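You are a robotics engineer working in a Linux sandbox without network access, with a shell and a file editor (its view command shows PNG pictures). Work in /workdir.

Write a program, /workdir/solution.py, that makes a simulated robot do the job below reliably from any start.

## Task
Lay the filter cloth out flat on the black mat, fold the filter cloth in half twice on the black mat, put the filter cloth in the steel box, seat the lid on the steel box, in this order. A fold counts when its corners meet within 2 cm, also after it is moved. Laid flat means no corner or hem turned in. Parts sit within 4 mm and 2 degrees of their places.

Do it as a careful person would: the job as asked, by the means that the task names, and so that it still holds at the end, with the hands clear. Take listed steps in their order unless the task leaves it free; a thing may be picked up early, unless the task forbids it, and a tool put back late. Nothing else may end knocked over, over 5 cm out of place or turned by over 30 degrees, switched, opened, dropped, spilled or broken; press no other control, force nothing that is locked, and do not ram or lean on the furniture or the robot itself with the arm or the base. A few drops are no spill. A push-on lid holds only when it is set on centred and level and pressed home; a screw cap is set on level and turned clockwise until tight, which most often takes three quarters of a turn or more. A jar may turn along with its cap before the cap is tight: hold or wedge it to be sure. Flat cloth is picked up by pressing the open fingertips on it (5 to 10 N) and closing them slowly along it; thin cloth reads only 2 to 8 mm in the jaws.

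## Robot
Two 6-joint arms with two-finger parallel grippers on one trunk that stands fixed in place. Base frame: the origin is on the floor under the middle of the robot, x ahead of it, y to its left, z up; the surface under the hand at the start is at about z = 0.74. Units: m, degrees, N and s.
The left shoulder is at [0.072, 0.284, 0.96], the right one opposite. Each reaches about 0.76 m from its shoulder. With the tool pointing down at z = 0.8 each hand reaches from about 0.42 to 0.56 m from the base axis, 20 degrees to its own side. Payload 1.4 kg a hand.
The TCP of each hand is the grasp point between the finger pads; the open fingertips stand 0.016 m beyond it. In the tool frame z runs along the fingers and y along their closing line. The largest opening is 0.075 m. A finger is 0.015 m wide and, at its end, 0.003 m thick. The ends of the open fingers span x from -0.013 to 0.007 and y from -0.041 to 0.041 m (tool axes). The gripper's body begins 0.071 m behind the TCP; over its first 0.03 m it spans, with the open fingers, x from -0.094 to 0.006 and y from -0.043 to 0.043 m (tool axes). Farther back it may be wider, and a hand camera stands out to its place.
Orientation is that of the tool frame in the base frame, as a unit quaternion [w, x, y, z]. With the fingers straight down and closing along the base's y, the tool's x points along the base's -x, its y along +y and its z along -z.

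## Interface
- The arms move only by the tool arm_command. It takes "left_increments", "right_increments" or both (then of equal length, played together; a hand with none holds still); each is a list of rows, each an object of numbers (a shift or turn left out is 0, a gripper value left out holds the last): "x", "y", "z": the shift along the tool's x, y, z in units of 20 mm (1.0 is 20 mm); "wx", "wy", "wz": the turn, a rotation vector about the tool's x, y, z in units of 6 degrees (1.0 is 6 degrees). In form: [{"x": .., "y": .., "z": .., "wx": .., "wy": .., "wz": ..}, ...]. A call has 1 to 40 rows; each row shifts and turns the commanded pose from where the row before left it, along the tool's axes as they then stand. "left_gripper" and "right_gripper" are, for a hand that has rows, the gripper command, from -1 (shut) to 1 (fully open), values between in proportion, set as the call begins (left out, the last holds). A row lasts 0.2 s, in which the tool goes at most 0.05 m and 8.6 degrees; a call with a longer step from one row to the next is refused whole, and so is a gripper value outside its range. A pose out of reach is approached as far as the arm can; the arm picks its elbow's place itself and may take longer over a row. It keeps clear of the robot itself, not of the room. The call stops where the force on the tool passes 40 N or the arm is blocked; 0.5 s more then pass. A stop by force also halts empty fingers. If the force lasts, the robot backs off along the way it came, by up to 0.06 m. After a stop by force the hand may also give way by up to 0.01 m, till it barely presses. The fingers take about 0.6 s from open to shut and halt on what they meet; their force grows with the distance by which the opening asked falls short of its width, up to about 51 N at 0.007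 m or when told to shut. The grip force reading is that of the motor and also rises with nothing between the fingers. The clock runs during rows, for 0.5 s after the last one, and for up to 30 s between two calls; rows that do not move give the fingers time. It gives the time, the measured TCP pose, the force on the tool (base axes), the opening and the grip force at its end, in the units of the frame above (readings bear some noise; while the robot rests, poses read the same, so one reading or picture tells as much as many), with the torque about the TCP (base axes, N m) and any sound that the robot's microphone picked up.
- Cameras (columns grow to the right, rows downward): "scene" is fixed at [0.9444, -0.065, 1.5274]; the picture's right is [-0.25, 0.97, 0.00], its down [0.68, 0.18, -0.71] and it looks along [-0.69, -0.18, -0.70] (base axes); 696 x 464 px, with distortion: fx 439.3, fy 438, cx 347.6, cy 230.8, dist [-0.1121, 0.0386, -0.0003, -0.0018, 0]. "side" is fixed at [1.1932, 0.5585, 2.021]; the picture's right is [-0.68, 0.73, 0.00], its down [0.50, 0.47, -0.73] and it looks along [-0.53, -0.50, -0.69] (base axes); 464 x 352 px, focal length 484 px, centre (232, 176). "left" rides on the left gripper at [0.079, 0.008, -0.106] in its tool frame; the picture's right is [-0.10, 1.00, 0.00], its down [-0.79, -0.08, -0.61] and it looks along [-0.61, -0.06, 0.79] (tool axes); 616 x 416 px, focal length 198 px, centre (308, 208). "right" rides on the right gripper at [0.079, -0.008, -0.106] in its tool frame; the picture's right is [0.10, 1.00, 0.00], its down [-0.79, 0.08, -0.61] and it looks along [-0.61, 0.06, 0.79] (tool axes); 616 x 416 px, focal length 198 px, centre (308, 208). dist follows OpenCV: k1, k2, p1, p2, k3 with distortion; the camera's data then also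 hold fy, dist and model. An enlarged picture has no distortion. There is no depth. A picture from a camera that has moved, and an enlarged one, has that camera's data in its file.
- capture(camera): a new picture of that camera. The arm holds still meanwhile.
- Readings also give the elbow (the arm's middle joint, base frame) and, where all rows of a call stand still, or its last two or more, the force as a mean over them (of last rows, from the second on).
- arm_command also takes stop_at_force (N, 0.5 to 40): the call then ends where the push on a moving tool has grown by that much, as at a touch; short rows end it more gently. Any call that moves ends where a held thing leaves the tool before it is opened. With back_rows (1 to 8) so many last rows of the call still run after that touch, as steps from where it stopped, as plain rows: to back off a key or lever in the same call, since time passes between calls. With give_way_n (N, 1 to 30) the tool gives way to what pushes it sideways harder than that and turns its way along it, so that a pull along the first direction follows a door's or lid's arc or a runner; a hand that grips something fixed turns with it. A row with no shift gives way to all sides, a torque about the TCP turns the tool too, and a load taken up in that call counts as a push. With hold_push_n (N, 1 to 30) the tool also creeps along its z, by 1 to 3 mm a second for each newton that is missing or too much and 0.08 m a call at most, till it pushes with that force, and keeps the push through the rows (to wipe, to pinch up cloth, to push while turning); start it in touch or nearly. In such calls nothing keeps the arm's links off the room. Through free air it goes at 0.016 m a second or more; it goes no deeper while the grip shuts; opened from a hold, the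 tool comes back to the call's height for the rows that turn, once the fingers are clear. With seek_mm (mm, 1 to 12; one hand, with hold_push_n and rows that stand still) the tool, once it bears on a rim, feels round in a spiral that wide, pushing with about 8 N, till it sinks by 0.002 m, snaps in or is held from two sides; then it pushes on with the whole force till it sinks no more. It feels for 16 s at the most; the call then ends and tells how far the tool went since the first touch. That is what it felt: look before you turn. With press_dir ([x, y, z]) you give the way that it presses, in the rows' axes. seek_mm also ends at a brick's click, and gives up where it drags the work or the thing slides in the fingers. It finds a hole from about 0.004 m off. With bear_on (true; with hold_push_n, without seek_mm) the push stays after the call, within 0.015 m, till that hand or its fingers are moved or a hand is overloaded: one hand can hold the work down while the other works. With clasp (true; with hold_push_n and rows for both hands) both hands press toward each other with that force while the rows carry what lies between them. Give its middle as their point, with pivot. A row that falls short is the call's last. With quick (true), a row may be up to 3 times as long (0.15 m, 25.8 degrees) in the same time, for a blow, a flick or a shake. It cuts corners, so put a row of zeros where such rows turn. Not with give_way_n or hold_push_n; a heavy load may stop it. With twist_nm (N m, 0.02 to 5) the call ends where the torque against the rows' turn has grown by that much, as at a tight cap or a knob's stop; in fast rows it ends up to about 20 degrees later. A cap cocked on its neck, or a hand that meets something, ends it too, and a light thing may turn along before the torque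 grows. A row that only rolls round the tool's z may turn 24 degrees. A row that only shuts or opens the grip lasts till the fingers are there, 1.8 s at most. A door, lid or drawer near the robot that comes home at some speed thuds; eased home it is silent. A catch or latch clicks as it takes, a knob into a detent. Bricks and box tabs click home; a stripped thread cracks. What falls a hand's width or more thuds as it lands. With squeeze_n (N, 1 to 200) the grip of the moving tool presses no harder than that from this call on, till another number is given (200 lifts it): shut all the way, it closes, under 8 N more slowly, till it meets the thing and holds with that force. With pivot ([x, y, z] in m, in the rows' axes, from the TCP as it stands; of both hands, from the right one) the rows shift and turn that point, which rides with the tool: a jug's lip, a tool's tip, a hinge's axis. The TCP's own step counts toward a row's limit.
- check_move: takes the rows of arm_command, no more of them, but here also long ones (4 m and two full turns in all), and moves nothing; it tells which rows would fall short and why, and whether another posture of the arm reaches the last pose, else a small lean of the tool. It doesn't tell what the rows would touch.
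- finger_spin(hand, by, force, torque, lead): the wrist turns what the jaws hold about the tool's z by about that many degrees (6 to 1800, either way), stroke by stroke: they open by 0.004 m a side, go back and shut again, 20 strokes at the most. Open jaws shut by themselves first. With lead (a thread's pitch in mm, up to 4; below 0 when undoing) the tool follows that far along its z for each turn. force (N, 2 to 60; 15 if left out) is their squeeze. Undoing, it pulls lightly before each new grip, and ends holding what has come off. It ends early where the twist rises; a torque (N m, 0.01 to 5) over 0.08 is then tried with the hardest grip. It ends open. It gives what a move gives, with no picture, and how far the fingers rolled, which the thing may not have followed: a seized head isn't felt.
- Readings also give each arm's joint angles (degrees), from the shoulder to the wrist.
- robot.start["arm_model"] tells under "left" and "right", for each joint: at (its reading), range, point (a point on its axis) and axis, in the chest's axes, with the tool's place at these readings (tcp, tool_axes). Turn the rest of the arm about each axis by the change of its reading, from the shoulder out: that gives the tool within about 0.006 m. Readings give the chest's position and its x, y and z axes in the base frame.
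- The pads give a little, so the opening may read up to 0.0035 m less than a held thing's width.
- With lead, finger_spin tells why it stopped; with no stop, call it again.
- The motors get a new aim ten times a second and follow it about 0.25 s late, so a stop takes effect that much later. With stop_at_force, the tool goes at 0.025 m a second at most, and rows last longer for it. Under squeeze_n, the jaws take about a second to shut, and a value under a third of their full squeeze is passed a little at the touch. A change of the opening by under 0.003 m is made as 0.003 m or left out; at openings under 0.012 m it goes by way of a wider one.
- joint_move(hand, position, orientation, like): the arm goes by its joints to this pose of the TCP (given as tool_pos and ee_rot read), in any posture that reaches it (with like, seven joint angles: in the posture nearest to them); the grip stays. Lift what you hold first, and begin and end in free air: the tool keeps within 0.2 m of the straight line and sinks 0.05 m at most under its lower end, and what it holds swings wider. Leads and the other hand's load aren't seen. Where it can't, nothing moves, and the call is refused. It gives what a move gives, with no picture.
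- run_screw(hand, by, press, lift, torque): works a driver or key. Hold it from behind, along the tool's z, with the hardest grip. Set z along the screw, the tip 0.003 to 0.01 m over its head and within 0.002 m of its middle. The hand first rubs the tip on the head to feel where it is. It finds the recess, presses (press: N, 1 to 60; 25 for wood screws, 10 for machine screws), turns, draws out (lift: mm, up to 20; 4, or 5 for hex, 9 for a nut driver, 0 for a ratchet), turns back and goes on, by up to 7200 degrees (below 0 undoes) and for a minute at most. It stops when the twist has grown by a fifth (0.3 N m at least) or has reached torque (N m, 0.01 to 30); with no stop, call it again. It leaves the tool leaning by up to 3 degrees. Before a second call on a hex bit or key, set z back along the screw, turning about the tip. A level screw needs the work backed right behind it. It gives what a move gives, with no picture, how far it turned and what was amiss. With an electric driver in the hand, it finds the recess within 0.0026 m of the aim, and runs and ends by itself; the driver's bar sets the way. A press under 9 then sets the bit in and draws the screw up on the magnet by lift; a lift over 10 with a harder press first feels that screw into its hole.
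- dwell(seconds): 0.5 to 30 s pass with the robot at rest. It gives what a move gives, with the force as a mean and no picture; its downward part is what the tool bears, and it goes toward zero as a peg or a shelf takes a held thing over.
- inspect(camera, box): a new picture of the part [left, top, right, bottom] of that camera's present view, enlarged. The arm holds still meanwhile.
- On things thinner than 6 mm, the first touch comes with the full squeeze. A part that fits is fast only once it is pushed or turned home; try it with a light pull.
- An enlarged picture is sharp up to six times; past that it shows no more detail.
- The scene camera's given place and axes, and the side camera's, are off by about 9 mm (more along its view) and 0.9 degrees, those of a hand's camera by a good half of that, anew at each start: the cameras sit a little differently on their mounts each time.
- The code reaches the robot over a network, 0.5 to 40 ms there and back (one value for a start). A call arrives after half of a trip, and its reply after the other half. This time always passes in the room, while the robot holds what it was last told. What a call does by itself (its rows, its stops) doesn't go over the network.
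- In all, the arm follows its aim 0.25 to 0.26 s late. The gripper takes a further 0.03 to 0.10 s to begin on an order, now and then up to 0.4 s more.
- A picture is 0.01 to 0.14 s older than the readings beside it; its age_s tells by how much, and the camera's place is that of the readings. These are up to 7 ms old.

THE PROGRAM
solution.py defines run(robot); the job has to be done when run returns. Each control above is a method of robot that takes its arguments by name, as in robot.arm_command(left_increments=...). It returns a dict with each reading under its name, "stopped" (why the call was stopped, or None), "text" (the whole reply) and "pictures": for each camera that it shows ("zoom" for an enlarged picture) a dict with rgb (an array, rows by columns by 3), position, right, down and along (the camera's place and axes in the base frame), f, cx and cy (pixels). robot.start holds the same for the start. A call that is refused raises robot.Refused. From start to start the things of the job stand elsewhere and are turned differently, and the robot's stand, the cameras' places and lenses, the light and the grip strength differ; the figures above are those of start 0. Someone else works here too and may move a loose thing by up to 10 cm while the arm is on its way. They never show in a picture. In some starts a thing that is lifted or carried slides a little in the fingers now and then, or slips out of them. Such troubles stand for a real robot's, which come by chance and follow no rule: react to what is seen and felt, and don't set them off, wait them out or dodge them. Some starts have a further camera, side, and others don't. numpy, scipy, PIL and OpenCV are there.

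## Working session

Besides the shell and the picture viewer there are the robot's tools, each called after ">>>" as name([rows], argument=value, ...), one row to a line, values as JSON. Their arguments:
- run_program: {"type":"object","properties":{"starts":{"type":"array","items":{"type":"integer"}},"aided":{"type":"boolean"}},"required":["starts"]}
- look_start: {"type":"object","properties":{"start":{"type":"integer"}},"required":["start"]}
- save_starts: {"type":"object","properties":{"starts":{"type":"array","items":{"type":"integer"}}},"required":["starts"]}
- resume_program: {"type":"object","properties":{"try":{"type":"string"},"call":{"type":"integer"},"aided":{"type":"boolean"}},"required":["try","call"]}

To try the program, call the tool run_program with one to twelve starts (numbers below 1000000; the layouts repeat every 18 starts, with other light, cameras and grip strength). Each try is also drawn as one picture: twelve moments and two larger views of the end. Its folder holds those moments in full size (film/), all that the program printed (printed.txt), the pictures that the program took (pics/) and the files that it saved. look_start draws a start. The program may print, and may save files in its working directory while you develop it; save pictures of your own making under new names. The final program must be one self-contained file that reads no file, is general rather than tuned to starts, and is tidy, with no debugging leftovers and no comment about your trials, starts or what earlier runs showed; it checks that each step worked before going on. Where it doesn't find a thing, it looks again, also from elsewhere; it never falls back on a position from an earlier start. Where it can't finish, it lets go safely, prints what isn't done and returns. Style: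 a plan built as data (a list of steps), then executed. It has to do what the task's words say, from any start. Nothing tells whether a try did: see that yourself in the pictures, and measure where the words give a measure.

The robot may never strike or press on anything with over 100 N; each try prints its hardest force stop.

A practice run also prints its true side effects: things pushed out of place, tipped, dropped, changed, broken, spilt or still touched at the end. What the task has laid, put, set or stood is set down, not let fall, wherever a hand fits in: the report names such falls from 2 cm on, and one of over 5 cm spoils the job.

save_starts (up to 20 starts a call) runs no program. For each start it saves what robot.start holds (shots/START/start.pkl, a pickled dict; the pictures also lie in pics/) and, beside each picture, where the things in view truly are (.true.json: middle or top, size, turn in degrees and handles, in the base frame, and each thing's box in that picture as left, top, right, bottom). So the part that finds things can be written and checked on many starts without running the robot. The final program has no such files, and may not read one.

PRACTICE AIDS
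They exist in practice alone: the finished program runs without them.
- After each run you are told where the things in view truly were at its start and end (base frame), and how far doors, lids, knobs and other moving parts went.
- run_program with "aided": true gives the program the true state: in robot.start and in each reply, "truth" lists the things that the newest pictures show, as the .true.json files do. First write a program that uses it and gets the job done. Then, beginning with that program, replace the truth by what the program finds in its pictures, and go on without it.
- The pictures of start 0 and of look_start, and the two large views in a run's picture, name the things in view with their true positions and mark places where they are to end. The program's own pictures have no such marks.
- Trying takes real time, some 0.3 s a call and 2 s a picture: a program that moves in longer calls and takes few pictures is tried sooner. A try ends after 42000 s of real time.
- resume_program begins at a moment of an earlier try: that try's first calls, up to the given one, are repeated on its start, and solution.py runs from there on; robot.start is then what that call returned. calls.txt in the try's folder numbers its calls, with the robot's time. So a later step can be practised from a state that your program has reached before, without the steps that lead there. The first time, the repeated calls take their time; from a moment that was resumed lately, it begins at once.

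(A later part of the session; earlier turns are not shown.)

```bash
cd /workdir; ls; wc -l src/*; ls runs | tail -30; nproc; free -g
```

```text
dev
pics
runs
shots
solution.py
src
start0
   150 src/a_geometry.py
   173 src/b_pictures.py
   167 src/c_survey.py
   374 src/d_motion.py
    53 src/e_setup.py
   161 src/f_cloth_vision.py
   167 src/f_steel_vision.py
   308 src/g_cloth_hands.py
   459 src/h_cloth_steps.py
    41 src/i_box.py
   199 src/j_lid.py
   103 src/y_job.py
    11 src/z_run.py
  2366 total
033_start28
033_start30
033_start31
033_start32
033_start33
033_start35
034_start37
034_start38
034_start40
034_start41
034_start43
034_start45
034_start46
034_start48
034_start49
034_start50
034_start51
034_start53
035_start55
035_start56
035_start57
035_start59
035_start60
035_start61
035_start62
035_start63
035_start64
035_start66
035_start68
035_start71
2
               total        used        free      shared  buff/cache   available
Mem:               3           0           3           0           0           3
Swap:              0           0           0
```

```bash
cd /workdir; cat src/y_job.py; cat src/z_run.py; cat dev/x22.py; cat dev/build.py
```

```text
# ---------------------------------------------------------------- the job

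TIME_LIMIT = 1800
HEAP_FOCUS, MAT_FOCUS, STEEL_FOCUS = np.array([-0.06, 0.2]), np.array([-0.02, 0.04]), np.array([0.05, -0.3])
VANTAGES = np.array([[0.0, -0.12], [0.05, -0.3], [0.2, -0.2], [-0.1, -0.35]])


class Job:
    """The robot, and the things as they were last seen."""

    def __init__(self, rig):
        self.rig, self.site, self.tries = rig, choose_site(rig), Counter()
        self.cloth = self.tips = self.box = self.lid = self.carried = None
        self.views, self.shunned, self.tucked = [], [], []
        self.lays = self.misses = self.setbacks = self.hem_side = self.limpness = 0
        self.shovelled = False

    def track(self, views):
        """Follow the lid and the box in these views, search for them where they have moved, and keep clear of them."""
        lid, box = self.lid, self.box
        self.lid = lid = lid and lid.half and fit_lid(views, lid) or find_lid(views) or lid
        if lid and lid.height < BOX_RIM:
            self.box = box = box and fit_box(hide(views, lid), box) or find_box(views, lid) or box
        if lid and box:
            self.rig.obstacles.update(box=Square(box.middle, box.yaw, BOX_HALF + 0.0015, BOX_RIM),
                                      lid=Square(lid.middle, lid.yaw, LID_HALF, lid.height),
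                                      knob=Square(lid.middle, 0.0, KNOB_RADIUS, lid.height + KNOB_TOP))
            stage_things(self)

    def look(self, focus):
        """Stand back, and see the things with all cameras, closely round the focus."""
        rig = self.rig
        rig.travel({hand: watch_pose(hand, focus) for hand in rig.hands})
        hands = [rig.look(hand.name) for hand in rig.hands]
        steel = rig.fixed_views([at(STEEL_FOCUS)], 0.28)
        self.views = hands + (steel if focus is STEEL_FOCUS else rig.fixed_views([at(focus)], 0.25))
        self.cloth, self.tips = cloth_outline(self.views), None
        stage(f'area {self.cloth.area:.4f}')
        self.track(steel + hands)


def steel_found(job):
    return job.box is not None and job.lid is not None


def find_steel(job):
    """Look closely for the box and the lid, each time from elsewhere."""
    rig, place = job.rig, VANTAGES[job.tries[find_steel] % len(VANTAGES)]
    rig.travel({hand: watch_pose(hand, place) for hand in rig.hands})
    job.track(rig.close_views(rig.hands, [at(STEEL_FOCUS)], 0.28))


Step = namedtuple('Step', 'name act check focus tries needs_last')
PLAN = (
    Step('find the box and the lid', find_steel, steel_found, HEAP_FOCUS, 5, False),
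    Step('make room for the cloth', park_lid, lid_aside, HEAP_FOCUS, 4, False),
    Step('spread the cloth out', spread_cloth, lies_open, MAT_FOCUS, 40, False),
    Step('lay its corners flat', flatten_tips, lies_flat, MAT_FOCUS, 24, True),
    Step('turn the cloth the right way', turn_over, lies_ready, MAT_FOCUS, 2, True),
    Step('fold the cloth in half', fold_once, folded_once, MAT_FOCUS, 10, True),
    Step('fold the cloth in half again', fold_again, folded_twice, MAT_FOCUS, 12, True),
    Step('put the cloth in the box', box_cloth, boxed, STEEL_FOCUS, 10, True),
    Step('seat the lid on the box', seat_lid, seated, STEEL_FOCUS, 8, False),
)


def free_hands(job):
    """Set down whatever the hands still hold."""
    rig, carried, job.carried = job.rig, job.carried, None
    if carried and carried.hand.opening == 0 and carried.held():
        with suppress(Failed):
            carried.set_down(rig, parking_place(job))
    if carried and carried.hand.opening == 0:
        leave_knob(rig)
    put_down(rig)


def execute(job, plan):
    """Try each step until its check holds, going back where earlier work has come undone; the steps left."""
    done = 0
    while done < len(plan):
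        step = plan[done]
        if step.check(job):
            done += 1
        elif step.needs_last and not plan[done - 1].check(job):
            done -= 1
        elif job.tries[step.act] >= step.tries or job.rig.time > TIME_LIMIT:
            break
        else:
            job.tries[step.act] += 1
            note('####', step.name, job.tries[step.act])
            focus = step.focus
            try:
                step.act(job)
            except (Failed, job.rig.robot.Refused) as trouble:
                print(f'{step.name}: {trouble}')
                job.setbacks += 3 if isinstance(trouble, Spoilt) else 1
                focus = MAT_FOCUS if step.needs_last else focus
            free_hands(job)
            job.look(focus)
    return plan[done:]


def run(robot):
    left = PLAN
    try:
        rig = Rig(robot, start_survey(robot))
        learn_arms(rig)
        left = execute(Job(rig), PLAN)
    except (Failed, robot.Refused) as trouble:
        print(trouble)
    print('Not done: ' + '; '.join(step.name for step in left) if left else 'Done.')
def stage_left(s,off):
    n=SPY[0].n; C=corners_now(); t=s.hand.tip-[0,0,MAT_Z]; k=np.argsort(norm(C-t,axis=1))[:s.layers]
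    missed=bool((C[k][:,2]<.025).any()); note('   LEFT',f'pic{n} share {off:.2f} missed {missed} tool',(C[k]-t)@s.hand.pose()[1],'z',C[k][:,2])
def stage_tip(job,corner,missing):
    n=SPY[0].n; C=corners_now(); k=norm(C[:,:2]-corner.xy,axis=1).argmin(); d=(C[k,:2]-corner.xy)@corner.inward
    note('   TIP',n-3,4,corner.xy,corner.inward,'own',int(k),f'in {d*1e3:.1f} z {C[k,2]*1e3:.1f} blunt {corner.blunt*1e3:.1f}',np.array(missing))
    LAST['C']=C
LAST={}
def stage_limpness(job):
    C=LAST['C']; return .001 if (-C[:,0]+C[:,1]).argmax()%2 else -.001
def stage_drag():
    d=(.008,.014)[int(SPY[0].t*1000)%2]; note('   DRAG',d); return d
def stage_snap(tag,hand):
    snap(SPY[0].rig,tag.replace(' ','_'),hand.tip*[1,1,0]+[0,0,MAT_Z],.2)
def experiment(spy,rig,resumed):
    global TIME_LIMIT
    TIME_LIMIT=470; learn_arms(rig)
    note('LEFT UNDONE',[s.name for s in execute(Job(rig),PLAN)])
# build.py exp.py [run_dir call]...  -> dev solution ; build.py final -> final solution
import sys,glob,pickle,base64,zlib
src=''.join(open(f).read() for f in sorted(glob.glob('/workdir/src/[a-y]_*.py')))
if sys.argv[1]=='final':
    out=''.join(l for l in (src+open('/workdir/src/z_run.py').read()).splitlines(True) if not l.lstrip().startswith(('note(','stage(','stage_')))
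else:
    res=None
    if len(sys.argv)>2:
        R=[]
        for run,n in zip(sys.argv[2::2],map(int,sys.argv[3::2])):
            D=pickle.load(open(f'/workdir/runs/{run}/log.pkl','rb'))
            st={k:v for k,v in D['start'].items() if k not in('pictures','text')}; T={t['name']:t for t in st.get('truth') or []}
            for e in D['log']:
                if e['n']<=n: st.update({k:v for k,v in e['reply'].items() if k not in('pictures','text')}); T.update({t['name']:t for t in e['reply'].get('truth') or []})
            st['truth']=list(T.values())
            if 'mat' not in st: st['mat']=next((t for t in D['start'].get('truth',[]) if t['name']=='black mat'),None)
            R.append((n,D['states'][n],st))
        res=base64.b64encode(zlib.compress(pickle.dumps(R))).decode()
    out=src+open('/workdir/dev/harness.py').read()+f'RESUME={res!r}\n'+open('/workdir/dev/xl.py').read()+open('/workdir/dev/xc.py').read()+open('/workdir/dev/xs.py').read()+open(sys.argv[1]).read()
compile(out,'s','exec');open('/workdir/solution.py','w').write(out)
```

```bash
cd /workdir; cat src/g_cloth_hands.py
```

```text
# ---------------------------------------------------------------- handling the cloth

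CLOTH_SIDE = 0.318
LAYER = 0.002
SCOOP_OPENINGS = {1: 0.034, 2: 0.04, 4: 0.05}
SCOOP_STEPS = {1: 0.0013, 2: 0.0024, 4: 0.005}
SCOOP_LEADS = {1: 0.0, 2: 0.008, 4: 0.012}
SCOOP_MARGIN = 0.006
SCOOP_DEPTH = 0.02
JAW_SPEED = 0.026
PRESS_FORCE = 2.0
HOVER = 0.09
HOLDING = 0.0011
DOUBLED = 0.00205
ELBOW_SPARE = rad(37)


def side_of(hand):
    return 1 if hand.name == 'left' else -1


def upright(hand, tip, facing=None, tilt=0.0):
    """Joint angles for this place with the fingers pointing down as nearly as they can, facing so or as now."""
    way = hand.outward(tip)
    roll = np.clip(hand.q[5] if facing is None else facing - way, JOINT_LOW[5], JOINT_HIGH[5])
    guess = np.r_[hand.joints(tip, grip_axes(way, tilt))[:5], roll]
    return hand.reach(tip, grip_axes(way + roll, tilt, way), guess, np.r_[left_of(direction(way)), 0])


def watch_pose(hand, xy):
    """A pose high by the shoulder from which the hand's camera sees this place clear of the fingers."""
    way, far = hand.outward(xy), norm(xy - hand.foot[:2])
    tilt = np.clip(np.arctan2(far - 0.13, 0.45) - rad(8), rad(12), rad(45))
    return upright(hand, at(hand.foot[:2] + 0.24 * direction(way), 0.33), way, tilt)


def park_pose(hand):
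    """A pose off to the arm's own side, out of the other's way and of the cameras' view."""
    way = hand.outward((0, 0)) / 4 + side_of(hand) * rad(55)
    return upright(hand, at(hand.foot[:2] + 0.27 * direction(way), 0.3), way, rad(20))


def tipped(toward, angle):
    """The turn that tips this level direction downward."""
    return turn(np.r_[left_of(toward), 0] * angle)


class Scoop:
    """A grasp in which one finger holds the cloth down and the other sweeps a corner over the mat up against it."""

    press, aims, narrowest, slide, across, thinnest = 3.0, 2, 0.014, 0.85, 0.0, HOLDING

    def __init__(self, hand, xy, bisector, layers, swing, side, least_tilt):
        self.hand, self.bisector, self.layers, self.least_tilt = hand, bisector, layers, least_tilt
        self.opening, self.step, self.lead = SCOOP_OPENINGS[layers], SCOOP_STEPS[layers], SCOOP_LEADS[layers]
        self.swing = swing
        self.inward = direction(heading(bisector) + self.across + swing)
        self.facing = hand.outward(xy) + wrap(heading(self.inward) + side * np.pi / 2 - hand.outward(xy))
        self.aim_at(xy)

    def aim_at(self, xy):
        """Take this as the place to be grasped, and tilt the fingers until the arm has room to spare there."""
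        hand, self.xy = self.hand, xy
        for self.tilt in np.arange(self.least_tilt, rad(49), rad(2)):
            self.place()
            self.axes = grip_axes(self.facing, self.tilt)
            self.q = hand.joints(at(self.middle), self.leaning(0))
            lifted = hand.joints(at(self.pinch, 0.015), self.leaning(1))
            self.possible = hand.can_take(self.q) and joint_room(lifted) > rad(2)
            if self.possible and min(self.q[2], lifted[2]) > ELBOW_SPARE:
                break
        fingers = hand.fingers(self.q, self.opening)
        self.possible = self.possible and all(thing.gaps(fingers).min() > 0.004 for thing in hand.obstacles.values())
        self.balls = hand.balls(self.q)
        self.cost = (self.tilt / rad(30)) ** 2 + (self.swing / rad(25)) ** 2

    def place(self):
        """Set where the open fingers come down, and where they meet."""
        heel = min(self.tilt / rad(12), 1) * 0.008 * direction(self.facing)
        self.middle = (self.xy + heel + self.inward * (self.opening / 2 - SCOOP_MARGIN)
                       + self.opening / 2 * (self.bisector - self.inward * (self.inward @ self.bisector)))
        self.pinch = self.middle + self.opening / 2 * self.inward

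    def leaning(self, shut):
        """Axes that keep the outer finger on the mat and the inner one on the cloth when the jaws are so far shut."""
        return tipped(self.inward, -self.step / max((1 - shut) * self.opening, self.narrowest)) @ self.axes

    def pose(self, height, xy=None, shut=0.0):
        drop = self.step * min((1 - shut) * self.opening / self.narrowest, 1)
        tip = at(self.middle if xy is None else xy, height + 0.005 * np.sin(self.tilt) + drop / 2)
        return self.hand.reach(tip, self.leaning(shut), self.q, self.axes[:, 1])

    def sighted(self, view, within):
        """Where a view from close by shows the place to be taken; None if it is not there."""
        outline = cloth_outline([view])
        if not len(outline.points):
            return None
        corners = [corner.handle for corner in outline.corners if corner.inward @ self.bisector > 0.3]
        places = sorted(corners, key=lambda xy: norm(xy - self.xy)) + [outline.points[outline.nearest(self.xy)]]
        return next((xy for xy in places if norm(xy - self.xy) < within), None)

    def aimed(self, view, within):
        xy = self.sighted(view, within)
        if xy is not None:
            self.aim_at(xy)
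        return xy is not None

    def miss(self):
        return self.hand.tip[:2] - self.middle

    def amiss(self, rig):
        return not -0.007 < self.miss() @ self.inward < 0.004 or norm(self.miss()) > 0.008

    def sweeping(self, shares):
        """Joint aims with which the sticking joints slide the fingers to their meeting place, as the jaws shut so far."""
        hand, start = self.hand, self.hand.tip[:2]
        path = np.array([self.pose(-0.003, start + shut * (self.pinch - start), shut) for shut in shares])
        moves, usual = path[-1] - path[0], stiction(hand.q)
        ways = np.where(np.abs(moves) > rad(0.5), np.sign(moves), np.sign(hand.aim - hand.q))
        pull = hand.bearing(np.r_[self.inward, 0])
        pull = pull * self.lead / norm(hand.pose(hand.q + pull)[0] - hand.tip)
        hand.goal, hand.load = path[-1], hand.load + pull
        return list(path + hand.load + ways * usual * np.where(ways * hand.load < 0, self.slide, 1))

    def lifting(self, stops):
        """Joint angles for stops that are so far inward of the pinch, so high, and point so far toward the cloth."""
        route = [self.hand.q]
        for inward, height, lean in stops:
            route.append(self.hand.reach(at(self.pinch + inward * self.bisector, height),
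                                         tipped(self.bisector, -rad(lean)) @ self.axes, route[-1], self.axes[:, 0]))
        return route[1:]

    def hem(self, toward):
        """The heading of the corner's hem that runs more nearly that way."""
        angle = wrap(heading(toward) - heading(self.bisector))
        return heading(toward) - angle + np.copysign(np.pi / 4, angle)

    def carrying(self, hem, yaw, over, bend):
        """Axes that keep a line of this heading level, the cloth yawed, turned over about it and bent at the tips."""
        body = left_of(direction(hem)) * np.sign(left_of(direction(hem)) @ self.bisector)
        return about_z(yaw) @ tipped(body, over) @ tipped(self.inward, bend - np.pi / 2) @ self.axes


class TipScoop(Scoop):
    """A scoop of a square corner whose tip is turned in."""

    def sighted(self, view, within):
        outline = cloth_outline([view])
        corner = outline.square_corner(outline.nearest(self.xy)) if len(outline.points) > 200 else None
        if corner and corner.doubt < 20 and norm(corner.handle - self.xy) < within:
            return corner.handle
        return super().sighted(view, within)


class EdgeScoop(Scoop):
    """A scoop of a place on the cloth's edge, the bisector standing square to it."""

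    def sighted(self, view, within):
        outline = cloth_outline([view])
        xy = outline.crossing(self.xy, self.bisector) if len(outline.points) else None
        return xy if xy is not None and norm(xy - self.xy) < within else None


class Pinch(Scoop):
    """A grasp in which both fingers press on the cloth, either side of the bisector, and gather it up."""

    press, aims, across, inset = 7.0, 1, np.pi / 2, 0.05

    def place(self):
        self.middle = self.pinch = self.xy + self.inset * self.bisector
        self.step = 0.0


class LinePinch(Pinch, EdgeScoop):
    """A pinch at the end of a printed line."""

    aims, inset = 4, 0.018

    def amiss(self, rig):
        """Whether the fingertips, where they have come down, are off the edge or off the line between them."""
        across, tip = left_of(self.bisector), self.hand.tip
        line = printed_line([rig.glance(self.hand)], tip[:2], self.bisector, (0.0, 0.02), tip[2] - MAT_Z, 0.009)
        note('   line', self.hand.name[0], None if line is None else np.array([(line - self.xy) @ across, (tip[:2] - line) @ across]))
        if line is not None:
            self.xy = self.xy + ((line - self.xy) @ across) * across
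            self.place()
        return not -0.007 < self.miss() @ self.bisector < 0.004 or abs(self.miss() @ across) > 0.0015


def scoop_options(hand, corner, layers=1, tilts=(0,), swings=(0, 15, -15, 30, -30), kind=Scoop):
    """The scoops of this corner that the hand can make, the easiest first."""
    options = [kind(hand, corner.xy, corner.inward, layers, rad(swing), side, rad(tilt))
               for swing in swings for side in (1, -1) for tilt in tilts]
    return sorted((scoop for scoop in options if scoop.possible), key=lambda scoop: scoop.cost)


def touch_down(rig, scoops):
    """Set the open fingertips on their places, again where they miss."""
    rig.line({s.hand: [s.pose(0.024)] for s in scoops}, rows=3)
    astray, leads = scoops, dict.fromkeys(scoops, 0.0)
    for left in reversed(range(scoops[0].aims)):
        rig.line({s.hand: [s.pose(0.009, s.middle + leads[s])] for s in astray}, rows=2)
        rig.line({s.hand: [s.pose(-0.003, s.middle + leads[s])] for s in astray}, speed=0.02,
                 loads={s.hand: s.hand.bearing(-s.press * UP) for s in astray})
        note(' miss', *[np.array([s.miss() @ s.bisector, s.miss() @ left_of(s.bisector)]) for s in astray])
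        astray = [s for s in astray if s.amiss(rig)]
        if not left or not astray:
            break
        leads = {s: leads[s] - 0.7 * s.miss() for s in astray}
        rig.line({s.hand: [s.pose(0.02, s.middle + leads[s])] for s in astray}, rows=2)


def sweep(rig, scoops):
    """Shut the jaws slowly while each hand follows the place where its fingers are to meet."""
    closed = JAW_SPEED * ROW_TIME * np.arange(max(s.opening for s in scoops) / JAW_SPEED / ROW_TIME + 2)
    aims = {s.hand: s.sweeping(np.minimum(closed / s.opening, 1)) for s in scoops}
    rig.command({hand: list(np.linspace(hand.aim, path[0], 3)[1:]) for hand, path in aims.items()})
    stage_scoop('ready', scoops)
    rig.command({hand: path[1:] for hand, path in aims.items()}, **rig.set_jaws(dict.fromkeys(aims, 0.0)), squeeze_n=30)
    if max(hand.width for hand in aims) > 0.006:
        rig.rest(0.5)
    note('  swept', *[f'w{s.hand.width * 1e4:.0f} lag {(s.pinch - s.hand.tip[:2]) @ s.inward * 1e3:.0f} z{(s.hand.tip[2] - MAT_Z) * 1e3:.1f}' for s in scoops])
    stage_scoop('shut', scoops)
    for scoop in scoops:
        scoop.pinch = scoop.hand.tip[:2]
    rig.line({s.hand: [s.pose(0.016, s.pinch, 1)] for s in scoops}, speed=0.1)


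def take(rig, scoops, within=0.025):
    """Look closely, set the open fingers down and sweep the cloth up; whether all hands hold it."""
    idle = {hand: park_pose(hand) for hand in rig.hands if all(s.hand is not hand for s in scoops) and hand.opening}
    for tried, steeper in enumerate((1.0, 1.4, 0.5)):
        if not rig.travel({s.hand: s.pose(HOVER) for s in scoops} | idle, openings={s.hand: s.opening for s in scoops}):
            return False
        idle = {}
        for scoop in scoops:
            scoop.step *= steeper
            if not scoop.aimed(rig.look(scoop.hand.name), within + 0.01 * tried):
                note('aim failed')
                return False
        touch_down(rig, scoops)
        note(*[f'press {s.hand.name[0]} {(s.xy * 1e3).round()} in {np.degrees(heading(s.inward)):.0f} face {np.degrees(s.facing):.0f} tilt {np.degrees(s.tilt):.0f} z{(s.hand.tip[2] - MAT_Z) * 1e3:.0f} off {s.miss() @ s.bisector * 1e3:.0f},{s.miss() @ left_of(s.bisector) * 1e3:.0f} F{s.hand.force[2]:.0f} step {s.step * 1e3:.1f} |' for s in scoops])
        stage_scoop('down', scoops)
        sweep(rig, scoops)
        stage_scoop('held', scoops)
        scoops = [s for s in scoops if s.hand.width < s.thinnest]
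        if not scoops:
            return True
        rig.line({s.hand: [s.pose(0.008, s.xy + SCOOP_DEPTH * s.bisector, 1)] for s in scoops}, speed=0.05)
        let_go(rig, [scoop.hand for scoop in scoops])
    return False


def left_behind(rig, scoop, beyond):
    """Whether a layer sticks out so far beyond the outer finger, now that the hand has lifted the corner."""
    view, (tip, axes) = rig.glance(scoop.hand), scoop.hand.pose()
    outer = -axes[:, 1] * np.sign(scoop.axes[:2, 1] @ scoop.inward)
    edge = largest_patch(cloth_pixels(view))[0][:, ::-1]
    stage_left(scoop, ((view.rays(edge) - unit(tip - view.place)) @ outer).max(initial=0))
    return ((view.rays(edge) - unit(tip - view.place)) @ outer > beyond).sum() > 5


def lay_back(rig, scoops):
    """Put scooped corners back where they lay."""
    rig.line({s.hand: [s.pose(0.035, s.pinch, 1), s.pose(0.01, s.xy + SCOOP_DEPTH * s.bisector, 1)] for s in scoops}, speed=0.1)
    let_go(rig, [scoop.hand for scoop in scoops])


def let_go(rig, hands, opening=0.018):
    """Open the fingers a little and draw them back off the cloth."""
    rig.grip(dict.fromkeys(hands, opening), rows=2)
    routes = {}
    for hand in hands:
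        tip, axes = hand.pose()
        routes[hand] = [hand.reach(tip - back * axes[:, 2] + up * UP, axes, hand.q)
                        for back, up in ((0.024, 0.006), (0.04, 0.03))]
    rig.line(routes, speed=0.12)


def pinch_anywhere(rig, outline):
    """Pinch the cloth up where it is deepest and a hand gets at it; that hand, or None."""
    depth = cv2.distanceTransform(np.uint8(outline.mask), cv2.DIST_L2, 3)[::12, ::12]
    cells = np.argwhere(depth > 8)
    for xy in TABLE_GRID.place(12 * cells[np.argsort(-depth[tuple(cells.T)])])[:80]:
        hand = min(rig.hands, key=lambda hand: norm(xy - hand.foot[:2]))
        low, high = (upright(hand, at(xy, height), hand.outward(xy)) for height in (0.002, 0.12))
        clear = all(thing.gaps(hand.fingers(low, 0.04)).min() > 0.006 for thing in rig.obstacles.values())
        if clear and not rig.obstacles['lid'].outside(xy) < 0 and norm(hand.pose(low)[0] - at(xy)) < 0.006:
            rig.travel({hand: high, rig.other(hand): park_pose(rig.other(hand))}, openings={hand: 0.04})
            rig.line({hand: [upright(hand, at(xy, 0.03))]}, speed=0.12)
            rig.line({hand: [low]}, speed=0.03, loads={hand: hand.bearing(-PRESS_FORCE * UP, low)})
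            rig.grip({hand: 0.0}, rows=9, squeeze_n=30)
            rig.line({hand: [high]}, speed=0.12)
            return hand if hand.width > HOLDING else None
    return None


def put_down(rig):
    """Lower whatever the hands still hold to just over the mat, and let it go."""
    for hand in rig.hands:
        if hand.opening == 0 and hand.width > HOLDING and hand.tip[2] > MAT_Z + 0.04:
            side = side_of(hand)
            place = np.clip(hand.tip[:2] * [1, side], [-0.12, 0.08], [0.05, 0.14]) * [1, side]
            rig.line({hand: [upright(hand, at(place, 0.015))]}, speed=0.15)
        if hand.opening == 0:
            let_go(rig, [hand], 0.03)
```

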